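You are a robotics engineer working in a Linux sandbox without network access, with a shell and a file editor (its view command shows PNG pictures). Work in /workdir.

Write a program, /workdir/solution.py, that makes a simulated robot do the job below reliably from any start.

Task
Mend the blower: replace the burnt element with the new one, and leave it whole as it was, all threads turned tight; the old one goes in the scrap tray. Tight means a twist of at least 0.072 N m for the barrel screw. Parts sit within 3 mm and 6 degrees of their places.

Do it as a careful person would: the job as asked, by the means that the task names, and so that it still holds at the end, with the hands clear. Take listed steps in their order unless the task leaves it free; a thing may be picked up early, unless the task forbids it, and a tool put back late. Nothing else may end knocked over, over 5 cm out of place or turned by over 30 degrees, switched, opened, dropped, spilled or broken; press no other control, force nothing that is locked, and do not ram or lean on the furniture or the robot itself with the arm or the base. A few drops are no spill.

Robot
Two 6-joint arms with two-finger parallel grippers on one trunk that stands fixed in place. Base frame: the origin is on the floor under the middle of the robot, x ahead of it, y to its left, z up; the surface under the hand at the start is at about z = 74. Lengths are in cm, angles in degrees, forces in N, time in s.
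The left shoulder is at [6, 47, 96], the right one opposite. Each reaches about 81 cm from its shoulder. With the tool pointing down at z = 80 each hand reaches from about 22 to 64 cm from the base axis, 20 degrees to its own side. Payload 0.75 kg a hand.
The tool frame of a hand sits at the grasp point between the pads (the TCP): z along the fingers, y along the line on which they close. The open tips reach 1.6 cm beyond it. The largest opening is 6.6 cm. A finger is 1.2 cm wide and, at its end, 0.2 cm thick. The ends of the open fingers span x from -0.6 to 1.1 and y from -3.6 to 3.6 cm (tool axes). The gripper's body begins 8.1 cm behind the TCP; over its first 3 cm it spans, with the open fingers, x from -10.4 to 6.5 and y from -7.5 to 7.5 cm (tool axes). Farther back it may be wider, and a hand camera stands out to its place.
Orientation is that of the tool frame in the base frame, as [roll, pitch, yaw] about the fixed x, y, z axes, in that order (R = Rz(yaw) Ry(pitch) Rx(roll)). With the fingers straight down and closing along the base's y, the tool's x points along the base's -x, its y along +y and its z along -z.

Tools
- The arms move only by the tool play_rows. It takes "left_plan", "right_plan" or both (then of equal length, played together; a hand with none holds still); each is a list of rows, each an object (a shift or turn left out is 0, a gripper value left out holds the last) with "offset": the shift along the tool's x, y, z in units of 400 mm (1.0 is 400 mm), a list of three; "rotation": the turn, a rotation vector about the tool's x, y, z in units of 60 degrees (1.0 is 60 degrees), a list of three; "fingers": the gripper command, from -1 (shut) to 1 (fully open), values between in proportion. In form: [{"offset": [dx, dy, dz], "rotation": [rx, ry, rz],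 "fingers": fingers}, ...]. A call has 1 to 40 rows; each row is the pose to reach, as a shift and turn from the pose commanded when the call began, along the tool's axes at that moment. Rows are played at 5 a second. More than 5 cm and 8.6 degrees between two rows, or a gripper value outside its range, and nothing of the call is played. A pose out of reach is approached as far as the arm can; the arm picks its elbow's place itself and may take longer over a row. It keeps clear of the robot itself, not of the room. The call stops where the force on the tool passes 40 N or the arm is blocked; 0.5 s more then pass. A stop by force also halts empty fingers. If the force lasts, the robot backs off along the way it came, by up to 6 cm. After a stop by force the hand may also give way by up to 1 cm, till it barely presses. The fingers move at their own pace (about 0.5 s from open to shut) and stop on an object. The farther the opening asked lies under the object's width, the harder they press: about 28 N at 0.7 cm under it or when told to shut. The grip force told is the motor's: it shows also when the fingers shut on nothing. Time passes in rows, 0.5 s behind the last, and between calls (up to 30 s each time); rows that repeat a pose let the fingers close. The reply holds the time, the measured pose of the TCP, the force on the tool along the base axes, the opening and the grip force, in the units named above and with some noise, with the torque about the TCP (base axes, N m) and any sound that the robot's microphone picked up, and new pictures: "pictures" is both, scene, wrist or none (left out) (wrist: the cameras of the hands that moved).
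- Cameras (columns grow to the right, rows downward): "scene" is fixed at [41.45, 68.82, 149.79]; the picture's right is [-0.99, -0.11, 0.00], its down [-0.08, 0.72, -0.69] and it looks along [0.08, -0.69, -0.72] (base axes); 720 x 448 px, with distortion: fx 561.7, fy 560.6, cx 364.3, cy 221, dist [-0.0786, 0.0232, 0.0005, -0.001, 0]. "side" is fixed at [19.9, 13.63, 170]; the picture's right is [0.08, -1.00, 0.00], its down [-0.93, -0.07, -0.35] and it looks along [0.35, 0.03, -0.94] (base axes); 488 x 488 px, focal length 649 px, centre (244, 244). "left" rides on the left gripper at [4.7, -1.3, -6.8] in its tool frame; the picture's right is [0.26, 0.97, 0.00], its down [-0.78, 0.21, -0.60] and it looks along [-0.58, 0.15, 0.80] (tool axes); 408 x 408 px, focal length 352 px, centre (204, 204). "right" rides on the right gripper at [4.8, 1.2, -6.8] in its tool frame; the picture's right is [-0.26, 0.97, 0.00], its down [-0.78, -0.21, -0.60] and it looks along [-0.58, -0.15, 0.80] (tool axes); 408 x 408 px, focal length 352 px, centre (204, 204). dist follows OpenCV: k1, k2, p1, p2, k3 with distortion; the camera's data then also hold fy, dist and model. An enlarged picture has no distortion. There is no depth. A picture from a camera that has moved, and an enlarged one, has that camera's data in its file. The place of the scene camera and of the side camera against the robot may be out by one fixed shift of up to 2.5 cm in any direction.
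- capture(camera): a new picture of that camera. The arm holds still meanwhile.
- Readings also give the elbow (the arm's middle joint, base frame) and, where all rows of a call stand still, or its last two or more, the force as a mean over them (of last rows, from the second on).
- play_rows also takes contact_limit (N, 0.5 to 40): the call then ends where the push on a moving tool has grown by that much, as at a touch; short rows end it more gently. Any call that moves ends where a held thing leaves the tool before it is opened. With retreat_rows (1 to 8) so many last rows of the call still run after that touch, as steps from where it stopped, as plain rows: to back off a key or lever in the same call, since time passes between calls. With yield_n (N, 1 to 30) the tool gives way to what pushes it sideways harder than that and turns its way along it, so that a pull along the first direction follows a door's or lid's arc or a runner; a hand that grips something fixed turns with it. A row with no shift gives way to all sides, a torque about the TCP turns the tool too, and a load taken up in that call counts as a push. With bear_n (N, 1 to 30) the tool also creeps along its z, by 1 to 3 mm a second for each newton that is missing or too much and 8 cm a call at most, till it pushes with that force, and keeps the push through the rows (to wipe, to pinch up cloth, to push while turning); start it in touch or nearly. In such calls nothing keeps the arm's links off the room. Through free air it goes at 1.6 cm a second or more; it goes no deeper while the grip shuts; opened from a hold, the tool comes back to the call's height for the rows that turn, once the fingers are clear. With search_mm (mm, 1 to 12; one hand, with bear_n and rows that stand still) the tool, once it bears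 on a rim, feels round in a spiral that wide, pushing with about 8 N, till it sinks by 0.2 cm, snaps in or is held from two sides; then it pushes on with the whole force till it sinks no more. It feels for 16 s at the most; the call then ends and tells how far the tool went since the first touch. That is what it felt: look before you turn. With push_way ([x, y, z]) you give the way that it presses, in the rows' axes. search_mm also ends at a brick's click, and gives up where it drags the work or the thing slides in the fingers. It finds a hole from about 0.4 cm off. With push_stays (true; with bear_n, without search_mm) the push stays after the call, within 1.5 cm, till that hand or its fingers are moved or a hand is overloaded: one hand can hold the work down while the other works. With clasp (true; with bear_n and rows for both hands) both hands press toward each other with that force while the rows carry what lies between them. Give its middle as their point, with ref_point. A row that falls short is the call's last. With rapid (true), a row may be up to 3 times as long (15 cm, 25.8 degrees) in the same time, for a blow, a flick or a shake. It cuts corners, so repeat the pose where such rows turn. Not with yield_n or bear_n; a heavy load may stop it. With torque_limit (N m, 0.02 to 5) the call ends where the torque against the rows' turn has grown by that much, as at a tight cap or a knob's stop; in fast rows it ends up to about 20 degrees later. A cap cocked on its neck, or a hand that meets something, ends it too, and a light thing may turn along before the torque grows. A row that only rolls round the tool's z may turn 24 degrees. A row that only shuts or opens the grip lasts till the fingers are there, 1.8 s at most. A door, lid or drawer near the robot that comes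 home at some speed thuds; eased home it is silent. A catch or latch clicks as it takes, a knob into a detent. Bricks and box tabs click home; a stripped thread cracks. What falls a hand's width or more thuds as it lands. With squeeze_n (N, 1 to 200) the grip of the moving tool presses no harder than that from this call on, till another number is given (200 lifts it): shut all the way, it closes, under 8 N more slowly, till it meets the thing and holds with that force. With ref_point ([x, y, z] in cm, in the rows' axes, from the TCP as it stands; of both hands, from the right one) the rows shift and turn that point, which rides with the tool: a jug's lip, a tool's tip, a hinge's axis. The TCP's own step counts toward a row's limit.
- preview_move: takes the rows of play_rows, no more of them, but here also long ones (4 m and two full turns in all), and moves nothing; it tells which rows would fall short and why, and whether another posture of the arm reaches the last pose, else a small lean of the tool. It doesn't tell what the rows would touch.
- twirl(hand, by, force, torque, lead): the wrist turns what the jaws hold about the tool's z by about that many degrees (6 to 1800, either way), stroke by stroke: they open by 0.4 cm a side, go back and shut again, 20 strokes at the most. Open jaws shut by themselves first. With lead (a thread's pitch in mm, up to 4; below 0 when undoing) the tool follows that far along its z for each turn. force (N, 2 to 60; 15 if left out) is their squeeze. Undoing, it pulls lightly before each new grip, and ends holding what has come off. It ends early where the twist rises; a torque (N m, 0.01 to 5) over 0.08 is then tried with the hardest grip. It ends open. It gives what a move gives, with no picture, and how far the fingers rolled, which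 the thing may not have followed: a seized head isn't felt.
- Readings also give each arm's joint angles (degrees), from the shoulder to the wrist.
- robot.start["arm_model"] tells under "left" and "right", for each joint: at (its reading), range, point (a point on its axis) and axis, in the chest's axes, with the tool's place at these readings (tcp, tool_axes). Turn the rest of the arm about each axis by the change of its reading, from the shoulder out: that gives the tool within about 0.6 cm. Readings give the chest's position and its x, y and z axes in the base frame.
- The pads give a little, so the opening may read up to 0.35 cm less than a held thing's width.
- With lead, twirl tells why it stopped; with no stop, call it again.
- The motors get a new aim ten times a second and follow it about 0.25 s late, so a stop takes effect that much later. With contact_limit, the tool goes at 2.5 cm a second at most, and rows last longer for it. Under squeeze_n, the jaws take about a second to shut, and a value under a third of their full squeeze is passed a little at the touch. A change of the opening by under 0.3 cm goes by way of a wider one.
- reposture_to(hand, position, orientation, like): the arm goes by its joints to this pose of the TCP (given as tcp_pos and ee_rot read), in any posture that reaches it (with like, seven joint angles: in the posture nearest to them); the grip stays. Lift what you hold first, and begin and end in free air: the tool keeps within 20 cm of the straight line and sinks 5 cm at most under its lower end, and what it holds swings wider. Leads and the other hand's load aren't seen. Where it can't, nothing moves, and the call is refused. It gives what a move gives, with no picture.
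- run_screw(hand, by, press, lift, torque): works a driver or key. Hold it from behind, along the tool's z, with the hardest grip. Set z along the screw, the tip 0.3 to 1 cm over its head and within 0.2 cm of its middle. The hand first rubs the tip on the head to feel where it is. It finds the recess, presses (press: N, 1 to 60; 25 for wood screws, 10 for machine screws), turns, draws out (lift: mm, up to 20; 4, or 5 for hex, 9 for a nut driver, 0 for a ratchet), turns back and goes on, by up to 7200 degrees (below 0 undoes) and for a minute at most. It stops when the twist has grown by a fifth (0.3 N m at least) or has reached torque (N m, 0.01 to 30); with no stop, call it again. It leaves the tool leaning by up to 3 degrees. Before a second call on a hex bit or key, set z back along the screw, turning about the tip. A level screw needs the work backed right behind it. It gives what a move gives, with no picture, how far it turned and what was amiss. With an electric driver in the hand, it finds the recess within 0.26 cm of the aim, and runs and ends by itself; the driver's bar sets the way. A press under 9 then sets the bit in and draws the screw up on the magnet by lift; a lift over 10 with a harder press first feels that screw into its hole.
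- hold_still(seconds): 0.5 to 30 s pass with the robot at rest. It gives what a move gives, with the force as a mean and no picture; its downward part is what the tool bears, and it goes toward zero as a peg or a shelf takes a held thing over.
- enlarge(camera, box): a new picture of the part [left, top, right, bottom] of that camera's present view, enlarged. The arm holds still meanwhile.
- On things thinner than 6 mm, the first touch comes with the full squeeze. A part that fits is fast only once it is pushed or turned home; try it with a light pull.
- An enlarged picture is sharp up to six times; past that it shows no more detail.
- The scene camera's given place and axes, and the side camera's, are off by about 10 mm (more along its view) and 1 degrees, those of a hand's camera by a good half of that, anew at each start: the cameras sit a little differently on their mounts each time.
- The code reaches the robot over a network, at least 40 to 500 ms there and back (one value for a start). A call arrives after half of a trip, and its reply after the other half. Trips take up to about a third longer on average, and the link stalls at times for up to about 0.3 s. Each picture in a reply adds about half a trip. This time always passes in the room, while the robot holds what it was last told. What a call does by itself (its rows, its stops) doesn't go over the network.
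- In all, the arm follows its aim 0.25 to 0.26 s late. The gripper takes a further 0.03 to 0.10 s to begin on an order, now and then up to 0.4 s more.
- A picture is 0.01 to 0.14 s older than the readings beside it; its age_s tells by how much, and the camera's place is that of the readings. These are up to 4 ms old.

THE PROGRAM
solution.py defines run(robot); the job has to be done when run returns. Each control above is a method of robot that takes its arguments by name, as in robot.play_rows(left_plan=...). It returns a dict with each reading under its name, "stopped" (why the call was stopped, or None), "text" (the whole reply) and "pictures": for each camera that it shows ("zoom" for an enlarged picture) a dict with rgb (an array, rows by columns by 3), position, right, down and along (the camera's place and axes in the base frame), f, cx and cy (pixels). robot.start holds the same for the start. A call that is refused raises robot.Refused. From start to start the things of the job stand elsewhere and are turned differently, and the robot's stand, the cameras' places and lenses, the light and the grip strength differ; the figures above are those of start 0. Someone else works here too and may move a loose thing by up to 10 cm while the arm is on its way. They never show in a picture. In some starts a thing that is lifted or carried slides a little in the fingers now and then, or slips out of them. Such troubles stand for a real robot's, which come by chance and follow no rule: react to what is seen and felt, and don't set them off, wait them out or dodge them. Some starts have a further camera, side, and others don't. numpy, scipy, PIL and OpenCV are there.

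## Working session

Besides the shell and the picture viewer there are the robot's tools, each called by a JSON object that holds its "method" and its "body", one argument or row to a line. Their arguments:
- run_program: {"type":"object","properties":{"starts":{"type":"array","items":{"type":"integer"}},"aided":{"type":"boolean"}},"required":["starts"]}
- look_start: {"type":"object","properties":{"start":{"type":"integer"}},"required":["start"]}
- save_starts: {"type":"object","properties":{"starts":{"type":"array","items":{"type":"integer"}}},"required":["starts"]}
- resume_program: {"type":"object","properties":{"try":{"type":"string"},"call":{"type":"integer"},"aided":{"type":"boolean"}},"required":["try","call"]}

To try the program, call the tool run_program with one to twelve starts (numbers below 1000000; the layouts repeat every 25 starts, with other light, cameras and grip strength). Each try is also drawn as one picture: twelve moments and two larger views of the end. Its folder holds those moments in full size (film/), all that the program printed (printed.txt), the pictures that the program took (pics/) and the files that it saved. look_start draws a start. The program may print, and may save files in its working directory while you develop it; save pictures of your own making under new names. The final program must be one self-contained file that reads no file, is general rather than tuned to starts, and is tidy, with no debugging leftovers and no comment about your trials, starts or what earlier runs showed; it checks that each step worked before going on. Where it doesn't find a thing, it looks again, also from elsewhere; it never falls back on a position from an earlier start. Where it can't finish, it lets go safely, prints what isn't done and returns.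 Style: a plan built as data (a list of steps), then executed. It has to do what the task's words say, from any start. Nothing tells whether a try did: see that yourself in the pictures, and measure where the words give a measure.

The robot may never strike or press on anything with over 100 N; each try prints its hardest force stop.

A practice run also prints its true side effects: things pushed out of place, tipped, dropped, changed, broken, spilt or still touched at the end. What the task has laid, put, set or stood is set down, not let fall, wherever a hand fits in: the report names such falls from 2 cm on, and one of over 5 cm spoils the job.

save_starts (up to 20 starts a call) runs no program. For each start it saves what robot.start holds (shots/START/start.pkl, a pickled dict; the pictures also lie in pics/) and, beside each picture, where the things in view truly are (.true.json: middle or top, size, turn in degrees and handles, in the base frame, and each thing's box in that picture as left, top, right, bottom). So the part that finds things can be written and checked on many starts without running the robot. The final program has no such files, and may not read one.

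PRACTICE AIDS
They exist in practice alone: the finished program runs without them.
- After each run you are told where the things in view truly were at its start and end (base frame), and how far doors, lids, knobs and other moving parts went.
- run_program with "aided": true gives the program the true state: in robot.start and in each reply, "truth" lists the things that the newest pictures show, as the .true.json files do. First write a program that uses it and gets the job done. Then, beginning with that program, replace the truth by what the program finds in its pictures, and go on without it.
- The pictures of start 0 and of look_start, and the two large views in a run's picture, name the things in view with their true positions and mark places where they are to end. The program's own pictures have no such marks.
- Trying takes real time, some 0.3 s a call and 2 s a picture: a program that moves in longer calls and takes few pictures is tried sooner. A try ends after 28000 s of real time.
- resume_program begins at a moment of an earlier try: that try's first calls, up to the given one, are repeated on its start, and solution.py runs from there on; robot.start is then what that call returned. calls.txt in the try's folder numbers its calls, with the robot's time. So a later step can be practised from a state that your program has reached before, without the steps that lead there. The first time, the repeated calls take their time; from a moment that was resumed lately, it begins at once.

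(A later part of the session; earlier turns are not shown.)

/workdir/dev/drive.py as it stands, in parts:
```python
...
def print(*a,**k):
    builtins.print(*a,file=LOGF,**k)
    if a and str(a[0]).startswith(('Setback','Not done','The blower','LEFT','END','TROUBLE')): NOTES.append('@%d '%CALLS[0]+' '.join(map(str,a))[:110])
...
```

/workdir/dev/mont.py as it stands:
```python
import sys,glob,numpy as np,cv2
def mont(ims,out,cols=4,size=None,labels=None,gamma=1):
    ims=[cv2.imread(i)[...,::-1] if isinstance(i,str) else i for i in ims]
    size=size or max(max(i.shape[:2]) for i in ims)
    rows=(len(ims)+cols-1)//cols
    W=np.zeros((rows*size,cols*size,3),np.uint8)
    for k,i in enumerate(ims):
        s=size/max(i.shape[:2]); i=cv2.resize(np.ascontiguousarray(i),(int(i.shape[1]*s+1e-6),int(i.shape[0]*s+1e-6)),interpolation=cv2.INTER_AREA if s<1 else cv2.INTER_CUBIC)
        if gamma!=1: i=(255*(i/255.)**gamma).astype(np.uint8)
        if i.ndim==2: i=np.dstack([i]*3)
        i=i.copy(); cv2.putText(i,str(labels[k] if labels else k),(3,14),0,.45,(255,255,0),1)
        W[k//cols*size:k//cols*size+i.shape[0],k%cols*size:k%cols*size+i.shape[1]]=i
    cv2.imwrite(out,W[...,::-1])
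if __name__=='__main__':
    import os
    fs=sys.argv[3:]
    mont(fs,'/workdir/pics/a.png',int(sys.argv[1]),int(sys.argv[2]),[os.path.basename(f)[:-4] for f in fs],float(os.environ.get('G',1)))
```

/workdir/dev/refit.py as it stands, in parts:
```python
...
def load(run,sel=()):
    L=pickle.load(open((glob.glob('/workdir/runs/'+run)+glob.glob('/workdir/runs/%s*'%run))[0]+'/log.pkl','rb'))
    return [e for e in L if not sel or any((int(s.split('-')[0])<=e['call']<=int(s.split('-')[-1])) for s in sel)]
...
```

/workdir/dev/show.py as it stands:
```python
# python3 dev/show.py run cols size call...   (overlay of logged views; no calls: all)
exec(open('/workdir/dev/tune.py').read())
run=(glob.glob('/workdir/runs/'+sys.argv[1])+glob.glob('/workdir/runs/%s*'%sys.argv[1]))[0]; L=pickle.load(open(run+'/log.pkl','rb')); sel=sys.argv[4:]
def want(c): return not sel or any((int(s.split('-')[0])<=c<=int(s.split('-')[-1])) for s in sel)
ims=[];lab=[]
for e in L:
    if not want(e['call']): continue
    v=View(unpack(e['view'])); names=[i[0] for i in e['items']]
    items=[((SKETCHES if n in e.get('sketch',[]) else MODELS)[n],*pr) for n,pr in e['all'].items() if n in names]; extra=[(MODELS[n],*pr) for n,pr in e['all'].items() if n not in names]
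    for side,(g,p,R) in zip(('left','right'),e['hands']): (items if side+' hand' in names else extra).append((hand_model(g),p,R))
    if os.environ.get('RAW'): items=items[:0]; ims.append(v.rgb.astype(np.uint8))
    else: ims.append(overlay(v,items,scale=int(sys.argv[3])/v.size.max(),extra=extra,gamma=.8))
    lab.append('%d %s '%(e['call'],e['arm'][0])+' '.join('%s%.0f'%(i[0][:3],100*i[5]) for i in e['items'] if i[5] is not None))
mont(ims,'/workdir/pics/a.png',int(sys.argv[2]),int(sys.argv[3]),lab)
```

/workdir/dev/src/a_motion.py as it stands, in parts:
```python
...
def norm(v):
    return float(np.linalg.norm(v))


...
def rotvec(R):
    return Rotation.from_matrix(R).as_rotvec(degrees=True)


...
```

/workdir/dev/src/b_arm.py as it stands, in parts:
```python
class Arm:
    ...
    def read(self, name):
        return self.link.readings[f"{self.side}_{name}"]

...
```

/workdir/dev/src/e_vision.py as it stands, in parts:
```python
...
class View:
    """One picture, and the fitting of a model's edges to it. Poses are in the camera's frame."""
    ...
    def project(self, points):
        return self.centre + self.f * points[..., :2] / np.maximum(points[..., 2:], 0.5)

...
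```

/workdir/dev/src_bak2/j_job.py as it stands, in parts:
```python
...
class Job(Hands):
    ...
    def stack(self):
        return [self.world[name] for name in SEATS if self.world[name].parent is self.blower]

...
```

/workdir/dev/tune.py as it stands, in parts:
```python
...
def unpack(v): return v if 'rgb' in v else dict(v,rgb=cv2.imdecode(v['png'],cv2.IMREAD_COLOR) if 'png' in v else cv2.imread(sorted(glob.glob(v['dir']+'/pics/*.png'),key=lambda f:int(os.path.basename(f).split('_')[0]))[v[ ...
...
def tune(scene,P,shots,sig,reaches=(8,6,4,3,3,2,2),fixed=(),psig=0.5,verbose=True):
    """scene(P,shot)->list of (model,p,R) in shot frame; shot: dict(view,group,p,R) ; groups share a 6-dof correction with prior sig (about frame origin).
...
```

View /workdir/pics/a.png

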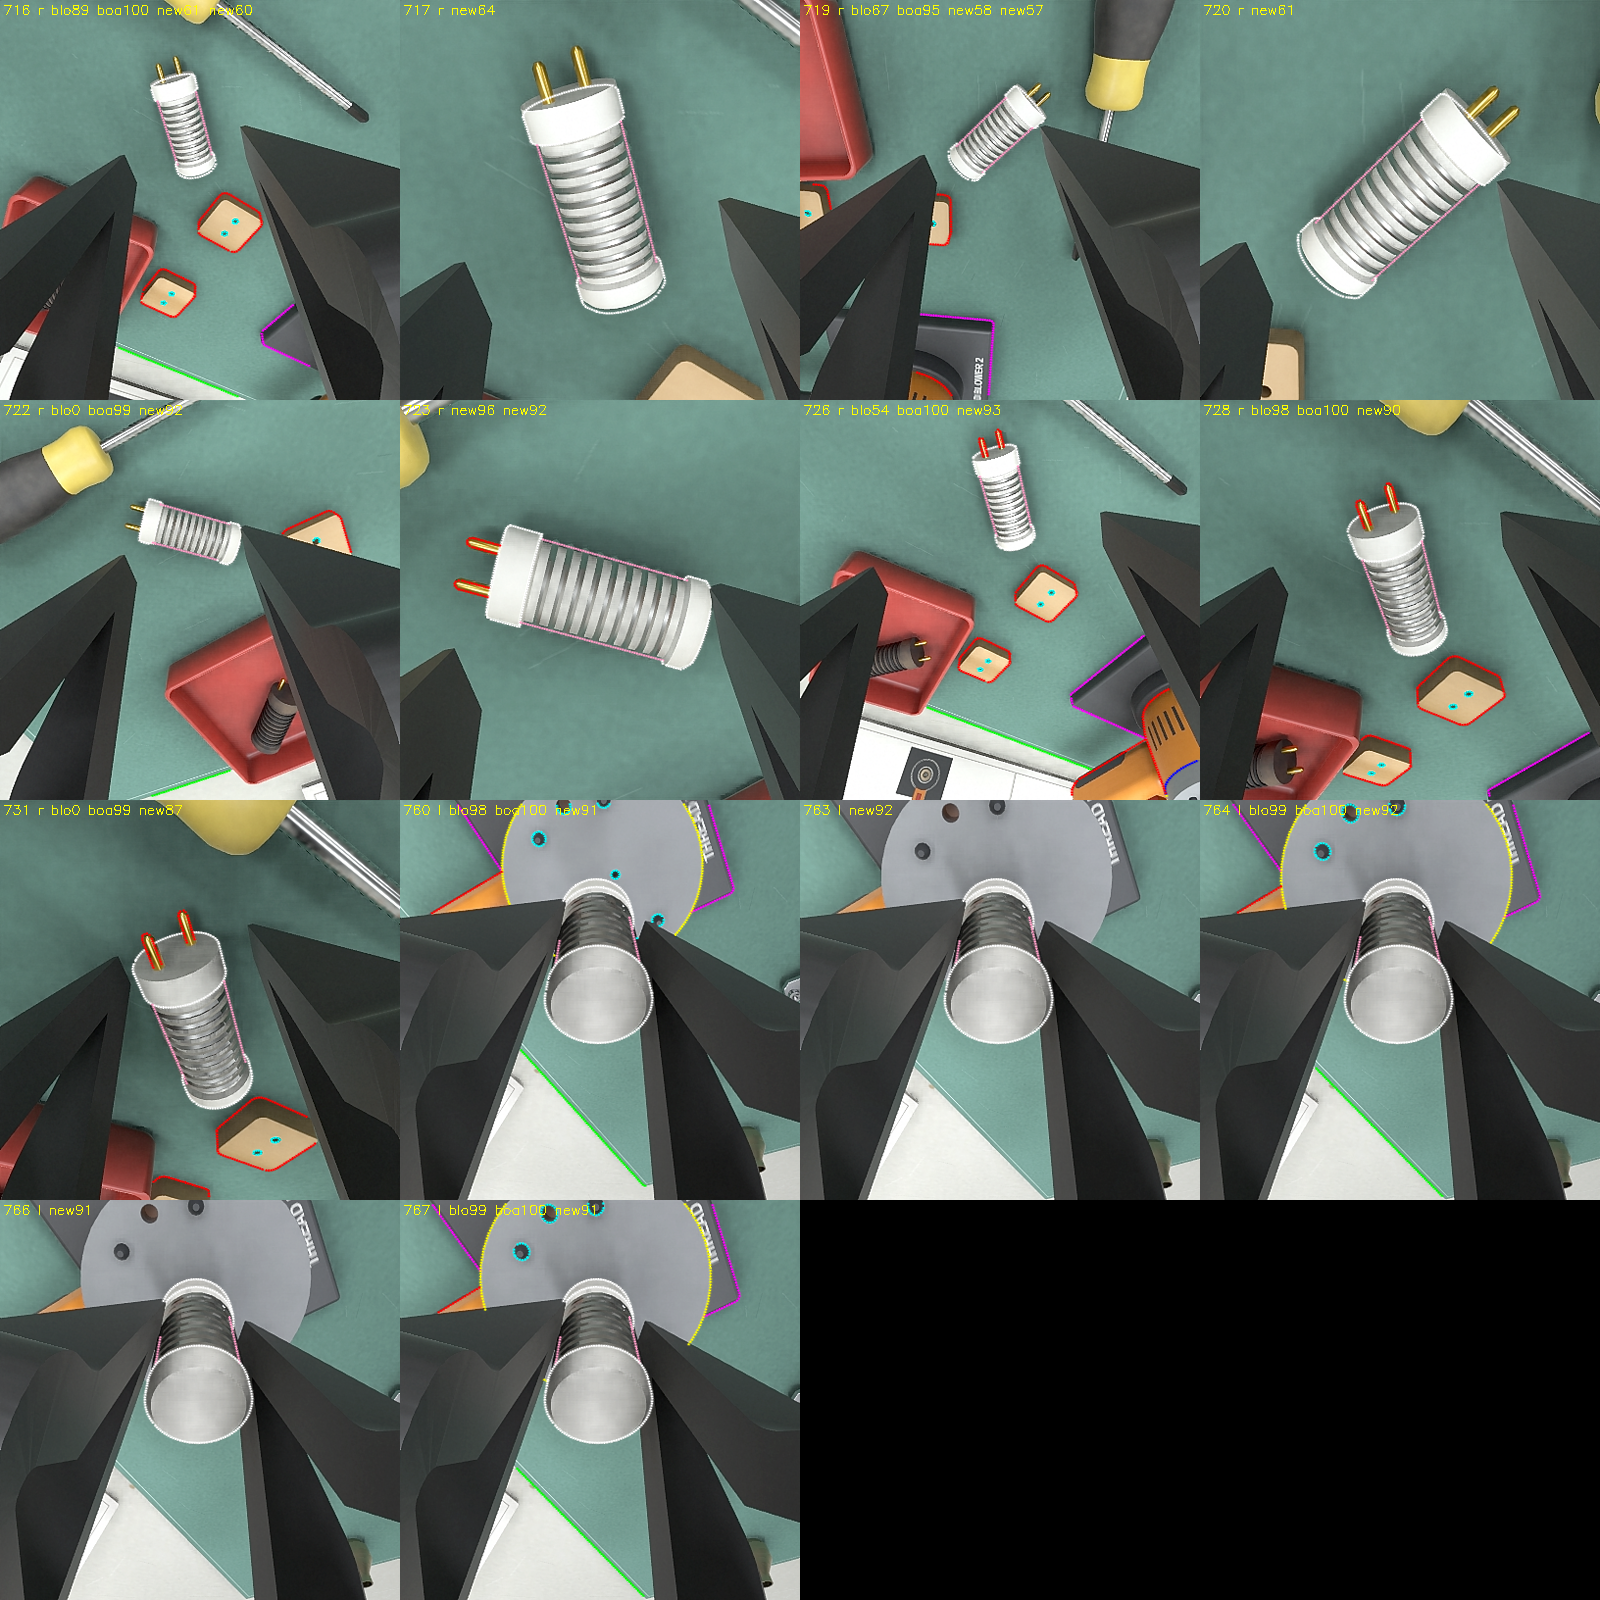

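```bash
cd /workdir && python3 dev/show.py 069_start52 4 400 735-758 2>&1 | tail -5; tail -5 runs/069_start52/log.txt | cut -c1-300; cat runs/069_start52/printed.txt | tail -30 | cut -c1-250
```

```text
STEP - let_go left call 1394 t 1677.7 real 1933
STEP - let_go right call 1394 t 1677.7 real 1933
STEP - clear_hands call 1394 t 1677.7 real 1933
Not done: put on new element; put on sleeve; put on barrel; tighten 0; tighten 1; put back driver; put on guard; put on nozzle; clear hands
END call 1395 real 1935 wall 15:34:57 cpu 167 cwd /workdir/runs/069_start52 MB 231 {'play_rows': [1021.0, 1453.0, 1666.0], 'capture': [316.0, 221.0, 0.0], 'enlarge': [53.0, 38.0, 0.0], 'hold_still': [5.0, 13.0, 15.0]}
@872 Setback in 'put on new element': the new element does not go on
@1005 Setback in 'put on new element': the new element does not go on
@1115 Setback in 'put on new element': the new element does not go on
@1227 Setback in 'put on new element': the new element does not go on
@1358 Setback in 'put on new element': the new element does not go on
@1395 Not done: put on new element; put on sleeve; put on barrel; tighten 0; tighten 1; put back driver; put on guar
@1395 END call 1395 real 1935 wall 15:34:57 cpu 167 cwd /workdir/runs/069_start52 MB 231 {'play_rows': [1021.0, 1453
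```

View /workdir/pics/a.png

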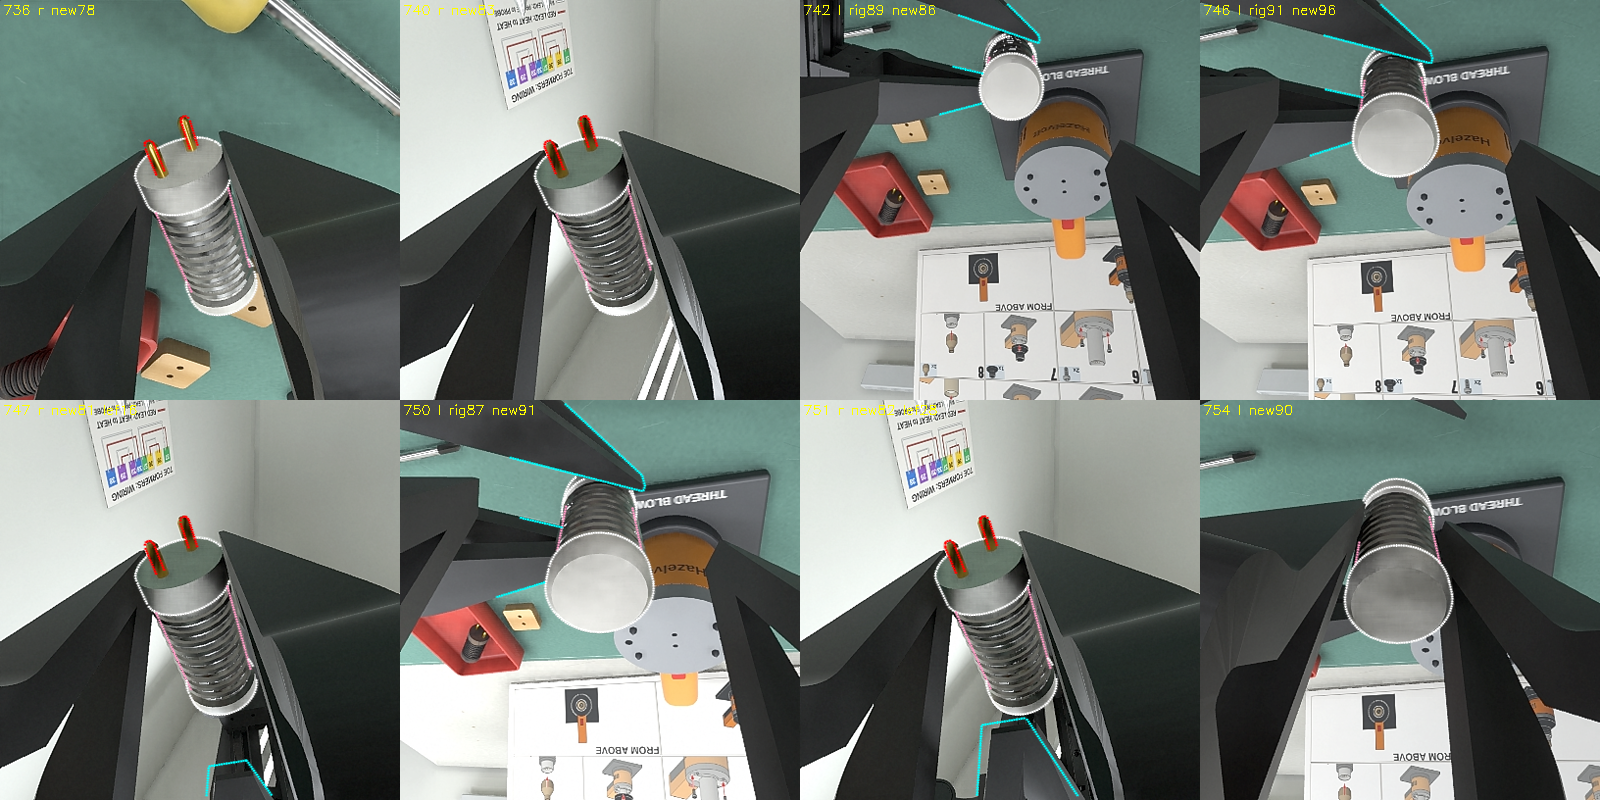

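```bash
cd /workdir && cat > dev/t_holes.py <<'E'
exec(open('/workdir/dev/tune.py').read())
ims=[];lab=[]
for run in sys.argv[1:]:
    L=pickle.load(open('/workdir/runs/'+run+'/log.pkl','rb')); C=[]
    for e in L:
        if 'blower' not in e['all']: continue
        p,R=e['all']['blower']; 
        if any(n in e['all'] and norm((R.T@(e['all'][n][0]-p))[:2])<2.5 and (R.T@(e['all'][n][0]-p))[2]<6 for n in SEATS): continue
        v=e['view']; px=vec(v['cx'],v['cy'])+v['f']*p[:2]/p[2]
        if p[2]>0 and (px>30).all() and (px<378).all(): C.append((v['f']/p[2],e))
    C.sort(key=lambda c:-c[0])
    for s,e in C[:3]:
        v=View(unpack(e['view'])); p,R=e['all']['blower']
        g=np.linspace(-1.2,1.2,300); P=np.stack(np.meshgrid(g,-g),-1); P=np.dstack([P,np.zeros(P.shape[:2])])
        im=cv2.remap(v.rgb,v.project(P@R.T+p).astype(np.float32),None,cv2.INTER_CUBIC); ims.append(np.clip(im,0,255).astype(np.uint8)); lab.append('%s %d'%(run[-2:],e['call']))
mont(ims,'/workdir/pics/a.png',6,250,lab)
E
python3 dev/t_holes.py 069_start{51,52,53,58,63,67,70,71}
```

```text
(no output)
```

View /workdir/pics/a.png

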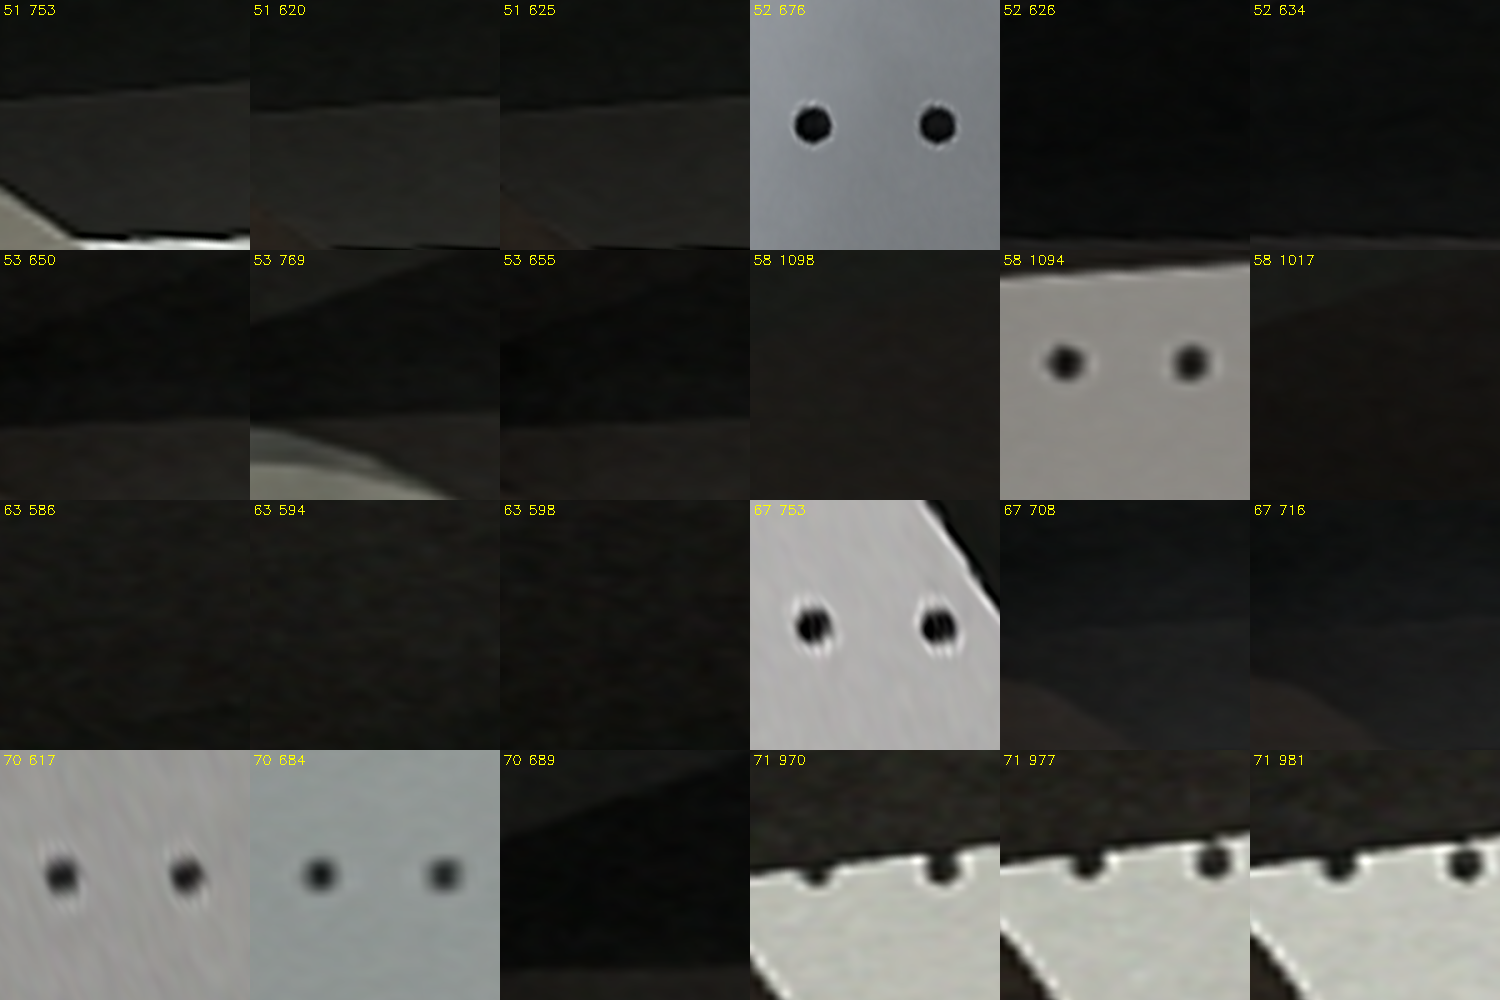

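```bash
cd /workdir && ls runs/069_start52/pics | sed -n '1,6p'; ls runs/069_start52/pics | wc -l; sed -n '730,760p' runs/069_start52/calls.txt | cut -c1-150; python3 - <<'E'
exec(open('/workdir/dev/tune.py').read())
L=pickle.load(open('/workdir/runs/069_start52/log.pkl','rb'))
for e in L:
    if 722<=e['call']<=768:
        for n,p0,R0,p,R,f in e['items']:
            if 'new' in n:
                h=e['hands'][e['arm']=='right']; 
                print(e['call'],e['arm'],'%.2f'%f,'step',R.T@(p-p0),R.T@rotvec(R@R0.T),'in hand',h[2].T@(p-h[1]),(h[2].T@R)[:,0],(h[2].T@R)[:,2])
E
```

```text
000_left.json
000_left.png
000_right.json
000_right.png
000_scene.json
000_scene.png
746
730 1019.1 s play_rows
731 1019.4 s capture
732 1020.7 s play_rows
733 1021.6 s play_rows
734 1024.2 s play_rows
735 1025.6 s play_rows
736 1025.9 s capture
737 1027.5 s play_rows
738 1029.8 s play_rows
739 1033.4 s play_rows
740 1033.7 s capture
741 1035.8 s play_rows
742 1036.1 s capture
743 1037.8 s play_rows
744 1038.9 s play_rows
745 1040.0 s play_rows
746 1040.3 s capture
747 1041.3 s capture
748 1042.9 s play_rows
749 1043.9 s play_rows
750 1044.1 s capture
751 1045.0 s capture
752 1048.8 s play_rows
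753 1050.4 s play_rows
754 1050.6 s capture
755 1053.2 s play_rows
756 1058.1 s play_rows
757 1059.7 s play_rows
758 1063.2 s play_rows
759 1063.5 s capture
760 1064.1 s capture
722 right 0.92 step [ 0.06  0.1  -0.1 ] [-0.    0.03  0.02] in hand [-1.79 -3.26 10.44] [-0.02 -0.03 -1.  ] [-0.52  0.86 -0.02]
723 right 0.96 step [ 0.05 -0.03  0.  ] [0.05 0.02 0.03] in hand [-1.77 -3.25 10.42] [-0.02 -0.03 -1.  ] [-0.51  0.86 -0.02]
723 right 0.92 step [-0.  0.  0.] [ 0.62  0.27 -1.21] in hand [-1.78 -3.25 10.43] [-0.5  -0.32 -0.8 ] [-0.51  0.86 -0.03]
726 right 0.93 step [-0.03 -0.04 -0.04] [-0.01  0.36  0.03] in hand [ 0.62  0.18 11.59] [ 0.01 -0.71 -0.7 ] [-1.   -0.01 -0.01]
728 right 0.90 step [-0.    0.02  0.02] [-0.23 -0.33 -0.17] in hand [ 0.7  -0.03  3.14] [-0.01 -0.71 -0.71] [-1.    0.    0.01]
731 right 0.87 step [-0.02  0.01  0.01] [-0.14 -0.14 -0.11] in hand [ 0.82 -0.08  0.72] [-0.   -0.71 -0.71] [-1.   -0.    0.01]
736 right 0.78 step [ 0.01 -0.   -0.01] [-0.19 -0.83 -0.7 ] in hand [ 0.75 -0.01  0.48] [-0.01 -0.69 -0.72] [-1.    0.01  0.01]
740 right 0.83 step [-0.01  0.02  0.01] [ 0.21 -0.04 -0.78] in hand [ 0.74 -0.02  0.49] [-0.02 -0.68 -0.73] [-1.    0.01  0.01]
742 left 0.86 step [-0.07  0.29  0.02] [ 3.11  0.12 -0.11] in hand [-0.04  0.65 10.32] [-0.67 -0.74  0.01] [ 0.04 -0.04 -1.  ]
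746 left 0.96 step [ 0.04 -0.28  0.09] [-2.75 -0.03 -0.01] in hand [ 0.16 -0.26  6.24] [-0.69 -0.73 -0.  ] [-0.03  0.04 -1.  ]
747 right 0.81 step [ 0.01  0.02 -0.11] [-0.17 -0.07 -0.31] in hand [ 0.72 -0.03  0.52] [-0.01 -0.68 -0.73] [-1.    0.01  0.01]
750 left 0.91 step [-0.02  0.03 -0.1 ] [-0.26 -0.17 -0.11] in hand [0.02 0.   3.88] [-0.68 -0.73  0.  ] [-0. -0. -1.]
751 right 0.82 step [ 0.03 -0.05  0.07] [ 0.07  0.06 -0.16] in hand [ 0.73 -0.02  0.51] [-0.02 -0.68 -0.74] [-1.    0.01  0.01]
754 left 0.90 step [0.24 0.24 0.11] [ 0.24 -1.01  0.08] in hand [-0.28 -0.02  3.78] [-0.68 -0.73 -0.02] [ 0.01  0.01 -1.  ]
759 left 0.90 step [ 0.01  0.   -0.01] [-0.04 -0.01  0.15] in hand [-0.29 -0.02  3.79] [-0.68 -0.73 -0.02] [ 0.01  0.01 -1.  ]
760 left 0.91 step [ 0.  0. -0.] [0.   0.   0.14] in hand [-0.29 -0.02  3.79] [-0.68 -0.73 -0.02] [ 0.01  0.01 -1.  ]
763 left 0.92 step [-0.  0. -0.] [0.02 0.04 0.16] in hand [-0.29 -0.01  3.79] [-0.69 -0.73 -0.02] [ 0.01  0.01 -1.  ]
764 left 0.92 step [-0.  0. -0.] [-0.    0.    0.13] in hand [-0.29 -0.01  3.79] [-0.69 -0.73 -0.02] [ 0.01  0.01 -1.  ]
766 left 0.91 step [-0.  0. -0.] [0.01 0.01 0.13] in hand [-0.29 -0.01  3.79] [-0.69 -0.73 -0.02] [ 0.01  0.01 -1.  ]
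767 left 0.91 step [ 0.  0. -0.] [0.  0.  0.1] in hand [-0.29 -0.01  3.79] [-0.69 -0.72 -0.02] [ 0.01  0.01 -1.  ]
```

```bash
cd /workdir && awk '/STEP 15/{f=1} f' runs/069_start54/log.txt | cut -c1-200 | head -50; python3 dev/show.py 069_start54 4 400 935-1000 2>&1 | tail -5
```

```text
STEP 15 put_on new element call 943 t 1100.8 real 1320
  > 943 pick_lying new element
  > 943 find_pins new element
      ! call 964 stopped in row 1 (right hand): the force on the tool passed its limit at 40 N (the reading
   at put_on:140 > fetch:318 > pick_lying:146 > close_in:54 > go:199 > settle:195 > nudge:179 > play:39 > play:121 > send:100 call 964
Setback in 'put on new element': the right arm stopped in row 1 (right hand): the force on the tool passed its limit at 40 N (the readings are from after the stop); the commanded pose is now the measu
STEP - recover call 964 t 1127.9 real 1342
  > 969 check_blower
STEP 15 put_on new element call 971 t 1139.4 real 1349
  > 971 pick_lying new element
  > 971 find_pins new element
      ! call 993 stopped in row 1 (right hand): the force on the tool passed its limit at 40 N (the reading
   at put_on:140 > fetch:318 > pick_lying:146 > close_in:54 > go:199 > settle:195 > nudge:179 > play:39 > play:121 > send:100 call 993
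Setback in 'put on new element': the right arm stopped in row 1 (right hand): the force on the tool passed its limit at 40 N (the readings are from after the stop); the commanded pose is now the measu
STEP - recover call 993 t 1170.2 real 1373
  > 998 check_blower
STEP 15 put_on new element call 1000 t 1181.6 real 1382
  > 1000 pick_lying new element
  > 1000 find_pins new element
      ! call 1020 stopped in row 1 (right hand): the force on the tool passed its limit at 40 N (the reading
   at put_on:140 > fetch:318 > pick_lying:146 > close_in:54 > go:199 > settle:195 > nudge:179 > play:39 > play:121 > send:100 call 1020
Setback in 'put on new element': the right arm stopped in row 1 (right hand): the force on the tool passed its limit at 40 N (the readings are from after the stop); the commanded pose is now the measu
STEP - recover call 1020 t 1210.7 real 1402
  > 1025 check_blower
STEP 15 put_on new element call 1027 t 1221.9 real 1410
  > 1027 pick_lying new element
  > 1027 find_pins new element
      ! call 1046 stopped in row 1 (right hand): the force on the tool passed its limit at 40 N (the reading
   at put_on:140 > fetch:318 > pick_lying:146 > close_in:54 > go:199 > settle:195 > nudge:179 > play:39 > play:121 > send:100 call 1046
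Setback in 'put on new element': the right arm stopped in row 1 (right hand): the force on the tool passed its limit at 40 N (the readings are from after the stop); the commanded pose is now the measu
STEP - recover call 1046 t 1250.8 real 1434
  > 1051 check_blower
STEP 15 put_on new element call 1053 t 1262.0 real 1442
  > 1053 pick_lying new element
  > 1053 find_pins new element
      ! call 1075 stopped in row 1 (right hand): the force on the tool passed its limit at 46 N (the reading
   at put_on:140 > fetch:318 > pick_lying:146 > close_in:54 > go:199 > settle:195 > nudge:179 > play:39 > play:121 > send:100 call 1075
Setback in 'put on new element': the right arm stopped in row 1 (right hand): the force on the tool passed its limit at 46 N (the readings are from after the stop); the commanded pose is now the measu
STEP - recover call 1075 t 1293.2 real 1465
  > 1080 check_blower
STEP - put_away left call 1082 t 1304.8 real 1474
STEP - put_away right call 1082 t 1304.8 real 1474
STEP - let_go left call 1082 t 1304.8 real 1474
STEP - let_go right call 1082 t 1304.8 real 1474
STEP - clear_hands call 1082 t 1304.8 real 1474
Not done: put on new element; put on sleeve; put on barrel; tighten 0; tighten 1; put back driver; put on guard; put on nozzle; clear hands
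END call 1083 real 1476 wall 15:27:44 cpu 143 cwd /workdir/runs/069_start54 MB 224 {'play_rows': [823.0, 1144.0, 1297.0], 'capture': [164.0, 96.0, 0.0], 'enlarge': [90.0, 47.0, 0.0], 'hold_still': [6.
```

View /workdir/pics/a.png

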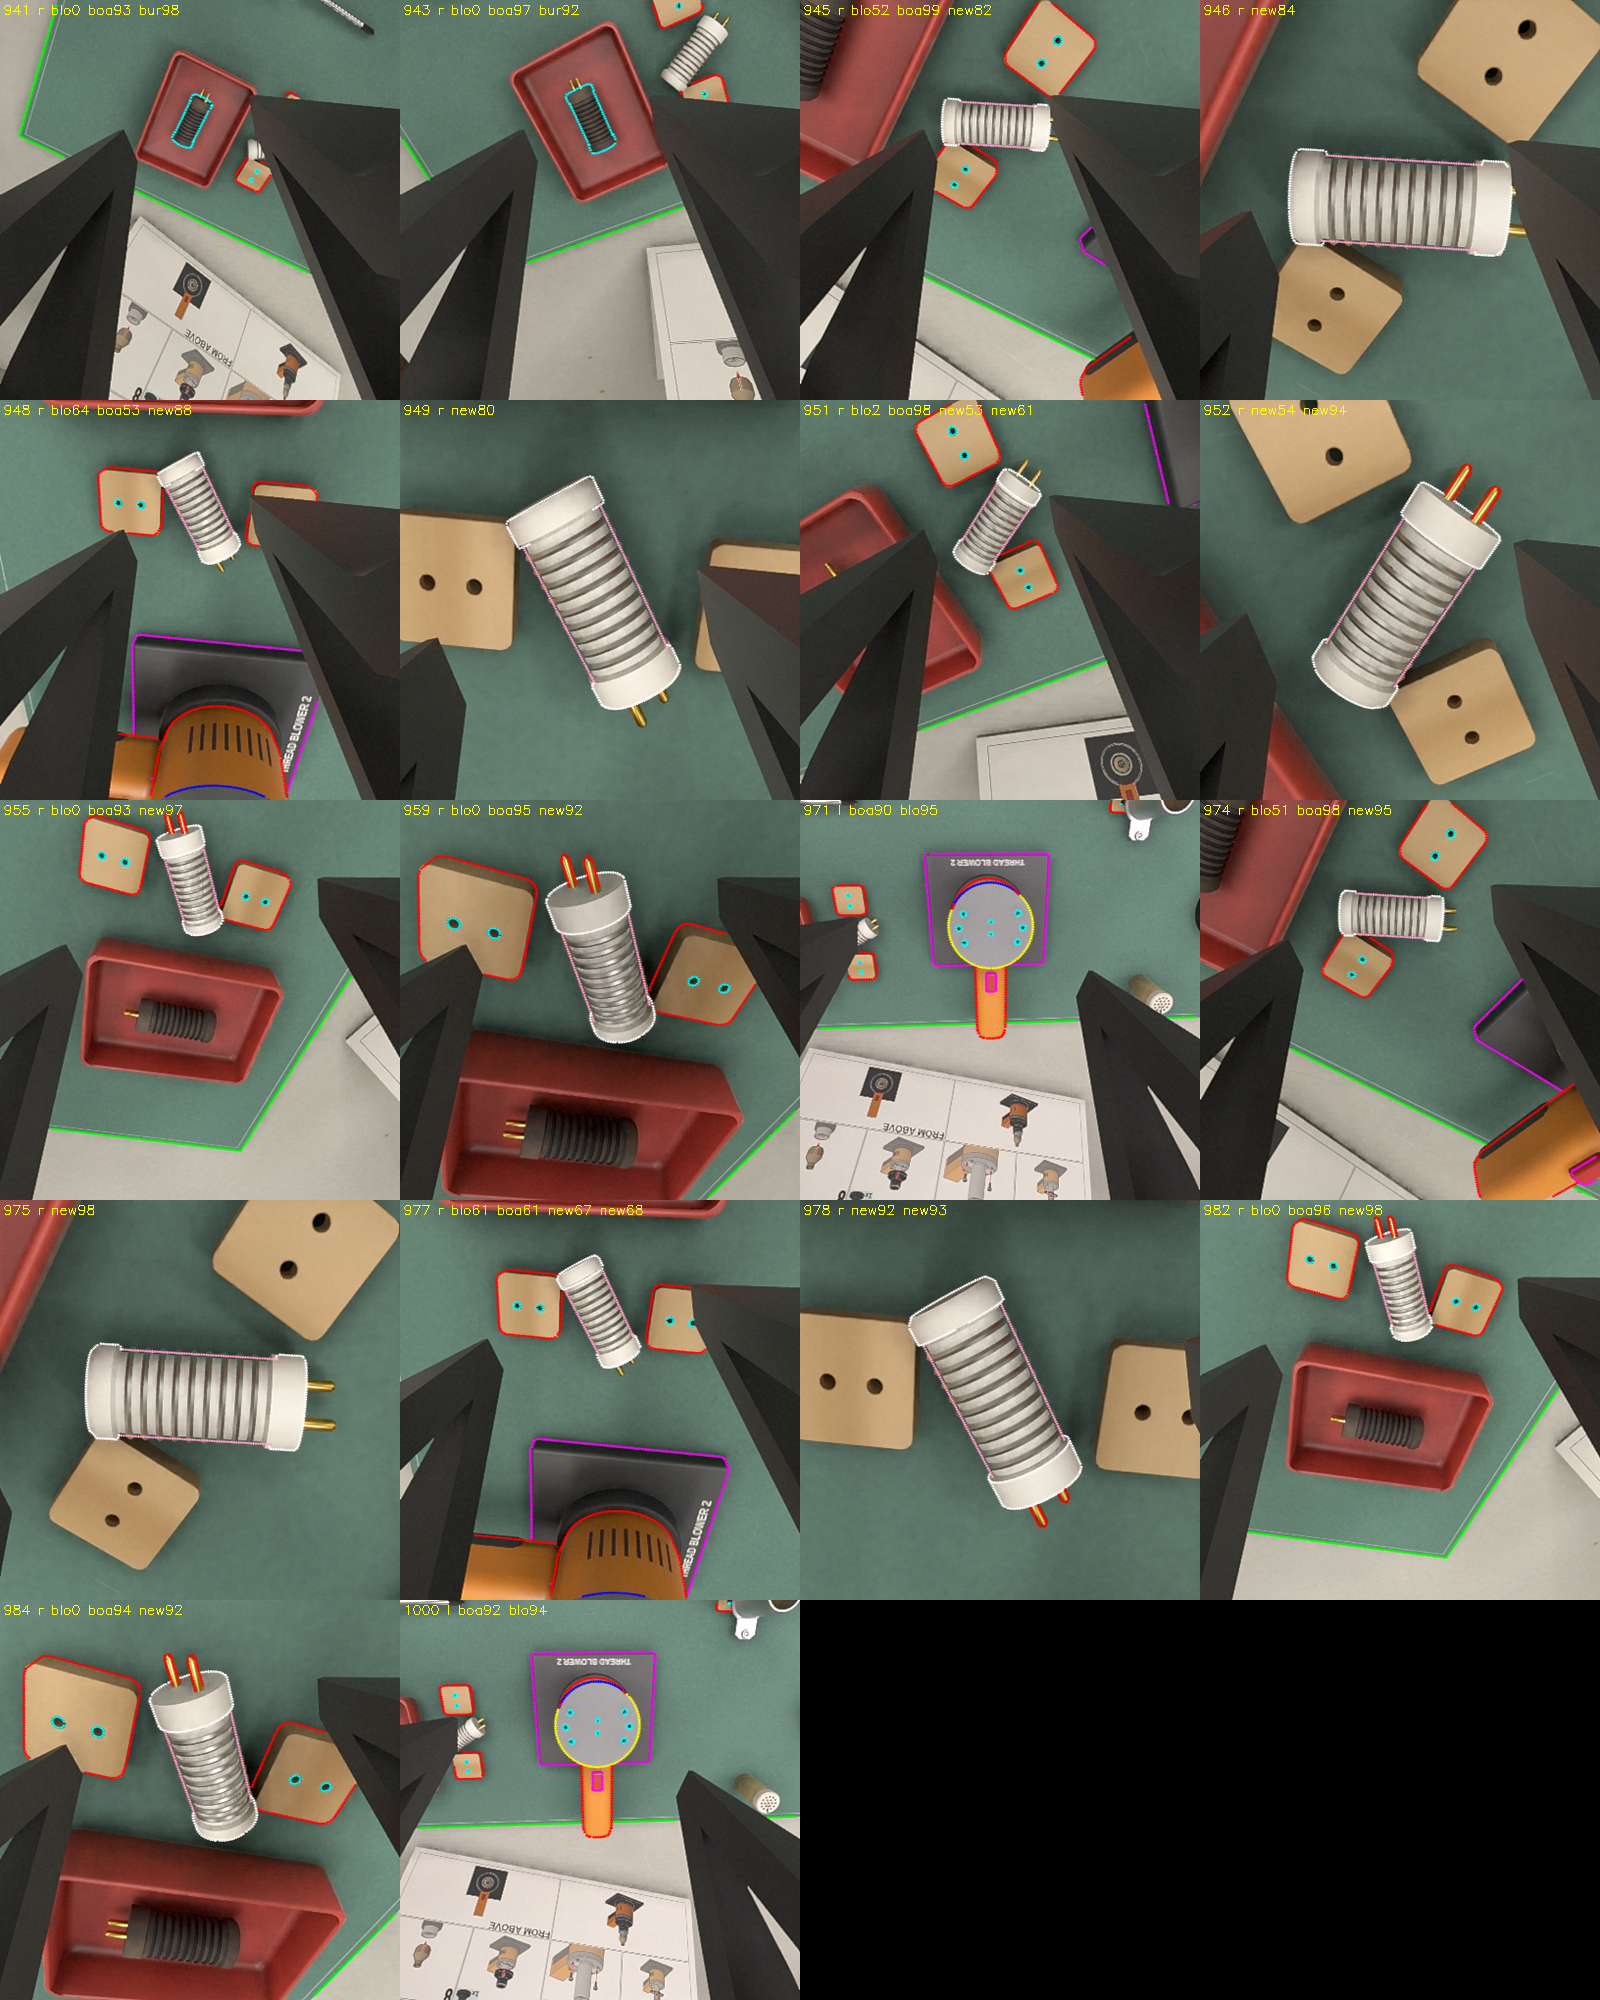

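```bash
cd /workdir && awk '/STEP 18/{f=1} f' runs/069_start53/log.txt | cut -c1-220 | head -70
```

```text
STEP 18 tighten 0 call 915 t 1166.4 real 1331
  > 915 pick_lying driver
   shut 930 right driver gap [2.58] h 10.90 off [ 0.   -0.02  0.61] axis [-1.  0.  0.]
  > 932 hand_over driver
   shut 955 left driver gap [2.25] h 12.86 off [-0.06  0.03 -0.  ] axis [ 0. -0. -1.]
   sight 964 [-0.12  0.07 12.96] d [ 0.12 -0.05  0.09] roll -100 gap 2.25 fit [0.95, 0.98]
TOUCH [-0.03 -0.05 -0.04] tip [-0.12  0.07 12.92] d [ 0.   -0.   -0.04]
   stroke 982 n 8 0 1 False M -0.05 q7 -135 pre [ 0.04 -0.14  0.6 ] at [ 0.15 -0.07  0.56] fit blo92 boa0 bar98 [85.0, 85.1]
   sight 989 [-0.    0.03 12.97] d [ 0.12 -0.04  0.05] roll -100 gap 2.25 fit [0.95, 0.98]
TOUCH [ 0.07 -0.15 -0.06] tip [-0.    0.03 12.91] d [ 0.   -0.   -0.06]
   stroke 1007 n 9 0 1 False M -0.02 q7 -135 pre [0.03 0.07 0.37] at [0.1  0.18 0.37] fit blo91 boa0 bar100 [85.0, 85.1]
   sight 1014 [ 0.    0.01 12.97] d [ 0.   -0.01  0.06] roll -100 gap 2.23 fit [0.94, 0.97]
TOUCH [ 0.11 -0.04 -0.06] tip [ 0.    0.01 12.91] d [ 0.   -0.   -0.06]
   stroke 1032 n 8 0 1 False M -0.02 q7 -135 pre [0.11 0.18 0.58] at [0.19 0.22 0.56] fit blo90 boa0 bar99 [85.0, 85.1]
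   sight 1040 [ 0.13  0.   12.97] d [ 0.12 -0.01  0.05] roll -100 gap 2.23 fit [0.94, 0.97]
TOUCH [ 0.08 -0.04 -0.07] tip [ 0.13  0.   12.89] d [ 0.   -0.   -0.07]
   stroke 1067 n 16 0 1 False M -0.01 q7 -135 pre [ 0.4  -0.07  0.46] at [ 0.53 -0.05  0.46] fit blo88 boa0 bar93 [85.1, 85.1]
   sight 1074 [-0.26  0.02 13.  ] d [-0.39  0.02  0.11] roll -100 gap 2.23 fit [0.99, 1.0]
TOUCH [ 0.03  0.   -0.07] tip [-0.26  0.02 12.93] d [ 0.   -0.   -0.07]
   stroke 1092 n 9 0 1 False M -0.01 q7 -135 pre [-0.3  -0.35  0.57] at [-0.22 -0.24  0.53] fit blo93 boa0 bar96 [85.0, 85.1]
   sight 1099 [-0.22  0.   12.98] d [ 0.04 -0.02  0.06] roll -100 gap 2.23 fit [0.95, 0.98]
TOUCH [ 0.18 -0.13 -0.08] tip [-0.22  0.   12.91] d [ 0.   -0.   -0.08]
   stroke 1119 n 10 0 1 False M -0.05 q7 -135 pre [-0.28 -0.25  0.5 ] at [-0.18 -0.17  0.48] fit blo93 boa0 bar98 [85.0, 85.1]
   sight 1126 [-0.06 -0.01 13.  ] d [ 0.16 -0.01  0.1 ] roll -100 gap 2.23 fit [0.92, 1.0]
TOUCH [ 0.05 -0.19 -0.05] tip [-0.06 -0.01 12.95] d [ 0.   -0.   -0.05]
   stroke 1146 n 10 0 1 False M 0.0 q7 -135 pre [-0.15  0.12  0.39] at [-0.1   0.18  0.36] fit blo93 boa0 bar98 [85.1]
   sight 1153 [ 0.07 -0.02 13.01] d [ 0.13 -0.01  0.07] roll -100 gap 2.23 fit [0.94, 0.98]
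TOUCH [ 0.1   0.02 -0.07] tip [ 0.08 -0.02 12.94] d [ 0.   -0.   -0.07]
   stroke 1173 n 11 0 1 False M 0.04 q7 -135 pre [-0.05  0.12  0.34] at [-0.01  0.17  0.3 ] fit blo92 boa0 bar100 [85.1]
   sight 1180 [ 0.11 -0.03 12.95] d [ 0.03 -0.01  0.01] roll -100 gap 2.23 fit [0.91, 0.98]
TOUCH [ 0.04 -0.04  0.01] tip [ 0.11 -0.03 12.96] d [-0.    0.    0.01]
   stroke 1199 n 9 0 1 False M -0.01 q7 -135 pre [-0.02  0.22  0.51] sat [0.03 0.27 0.47] tip [ 0.03  0.02 12.96] d [-0.08  0.05  0.  ] at [-0.03  0.19  0.46] fit blo92 boa0 bar99 [85.1]
   stroke 1210 n 8 0 1 False M 0.01 q7 -135 pre [-0.04 -0.12 -0.17] at [ 0.   -0.03 -0.2 ] fit blo90 boa0 bar75 [85.1]
   sight 1217 [ 0.04 -0.02 13.  ] d [ 0.01 -0.04  0.04] roll -100 gap 2.23 fit [0.92, 0.98]
TOUCH [ 0.16 -0.03 -0.07] tip [ 0.04 -0.02 12.93] d [ 0.   -0.   -0.07]
   stroke 1236 n 10 0 1 False M -0.02 q7 -135 pre [-0.03 -0.01 -0.09] at [ 0.02  0.05 -0.1 ] fit blo90 boa0 bar98 [84.9]
   sight 1243 [-0.05 -0.02 13.01] d [-0.09 -0.    0.09] roll -100 gap 2.23 fit [0.86, 0.98]
TOUCH [ 0.06 -0.13 -0.06] tip [-0.05 -0.03 12.95] d [ 0.   -0.   -0.06]
   stroke 1262 n 10 0 1 False M -0.01 q7 -135 pre [-0.1  -0.1  -0.16] at [-0.08 -0.01 -0.19] fit blo94 boa0 bar71 [84.9]
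   sight 1269 [ 0.   -0.03 12.99] d [ 0.05 -0.    0.04] roll -100 gap 2.23 fit [0.96, 0.97]
TOUCH [-0.01 -0.15 -0.05] tip [ 0.   -0.03 12.93] d [ 0.   -0.   -0.05]
   stroke 1286 n 7 0 1 False M 0.03 q7 -134 pre [-0.07 -0.08  0.21] sat [-0.08 -0.03  0.2 ] tip [ 0.07 -0.03 12.93] d [ 0.06 -0.   -0.  ] at [-0.02 -0.01  0.2 ] fit blo93 boa0 bar77 [84.9]
   stroke 1300 n 12 0 1 False M 0.14 q7 -135 pre [-0.01 -0.05 -0.43] at [ 0.05  0.02 -0.47] fit blo89 boa0 bar72 [84.9]
   sight 1308 [ 0.02 -0.06 13.03] d [-0.05 -0.03  0.1 ] roll -100 gap 2.23 fit [0.94, 1.0]
TOUCH [ 0.12 -0.07 -0.07] tip [ 0.02 -0.06 12.96] d [ 0.   -0.   -0.07]
   stroke 1325 n 8 0 1 False M 0.05 q7 -134 pre [-0.13 -0.07 -0.18] at [-0.11 -0.02 -0.2 ] fit blo93 boa0 bar76 [84.9]
   sight 1332 [ 0.12 -0.04 12.97] d [0.09 0.02 0.02] roll -100 gap 2.23 fit [0.91, 0.97]
TOUCH [ 0.06 -0.12 -0.04] tip [ 0.12 -0.04 12.93] d [ 0.   -0.   -0.04]
   stroke 1354 n 11 0 1 False M 0.0 q7 -135 pre [-0.11 -0.04 -0.18] at [-0.11 -0.02 -0.18] fit blo89 boa0 bar78 [84.9]
   sight 1361 [ 0.19 -0.04 13.04] d [0.07 0.   0.12] roll -100 gap 2.23 fit [0.97, 0.97]
TOUCH [-0.03  0.01 -0.08] tip [ 0.19 -0.04 12.95] d [ 0.   -0.   -0.08]
   stroke 1380 n 10 0 1 False M 0.02 q7 -134 pre [-0.07 -0.07 -0.18] at [-0.02  0.02 -0.23] fit blo92 boa0 bar78 [84.9]
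   sight 1387 [ 0.21 -0.03 13.04] d [0.03 0.01 0.09] roll -100 gap 2.23 fit [0.93, 0.97]
TOUCH [ 0.04 -0.23 -0.03] tip [ 0.22 -0.03 13.01] d [ 0.   -0.   -0.03]
   stroke 1405 n 9 0 1 False M 0.0 q7 -135 pre [ 0.01 -0.01 -0.13] sat [ 0.06  0.03 -0.18] tip [ 0.16 -0.02 13.01] d [-0.05  0.    0.  ] at [ 0.01  0.01 -0.18] fit blo92 boa0 bar74 [84.9]
      ! call 1414 stopped in row 11 (left hand): the torque grew by the amount asked; the commanded pose is 
      ! call 1415 stopped in row 3 (left hand): the torque grew by the amount asked; the commanded pose is n
   stroke 1415 n 8 0 1 True M -0.07 q7 16 pre [-0.07 -0.03 -0.47] at [-0.16  0.07 -0.51] fit blo91 boa0 bar100 [75.2, 84.9]
STEP 19 tighten 1 call 1419 t 1818.7 real 1994
      ! call 1420 stopped in row 3 (left hand): the force on the tool passed its limit at 40 N (the readings
      ~ call 1420 ['heard: pop']
   at tighten:262 > drive:233 > bring_bit:193 > sight_tip:98 > sight_tip:176 > carry_bit:170 > travel:45 > sweep:159 > follow:132 > play:39 > play:121 > send:100 call 1420
Setback in 'tighten 1': the left arm stopped in row 3 (left hand): the force on the tool passed its limit at 40 N (the readings are from after the stop); the commanded pose is now the measured one
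STEP - recover call 1420 t 1820.2 real 1997
      ~ call 1423 ['heard: thud, thud, thud']
  > 1423 check_blower
      ~ call 1424 ['heard: thud']
  > 1425 seek blower
STEP 19 tighten 1 call 1432 t 1846.0 real 2028
   sight 1436 [ 0.    0.   13.09] d [-0.16  0.02  0.09] roll -100 gap 2.23 fit [0.93, 0.98]
```

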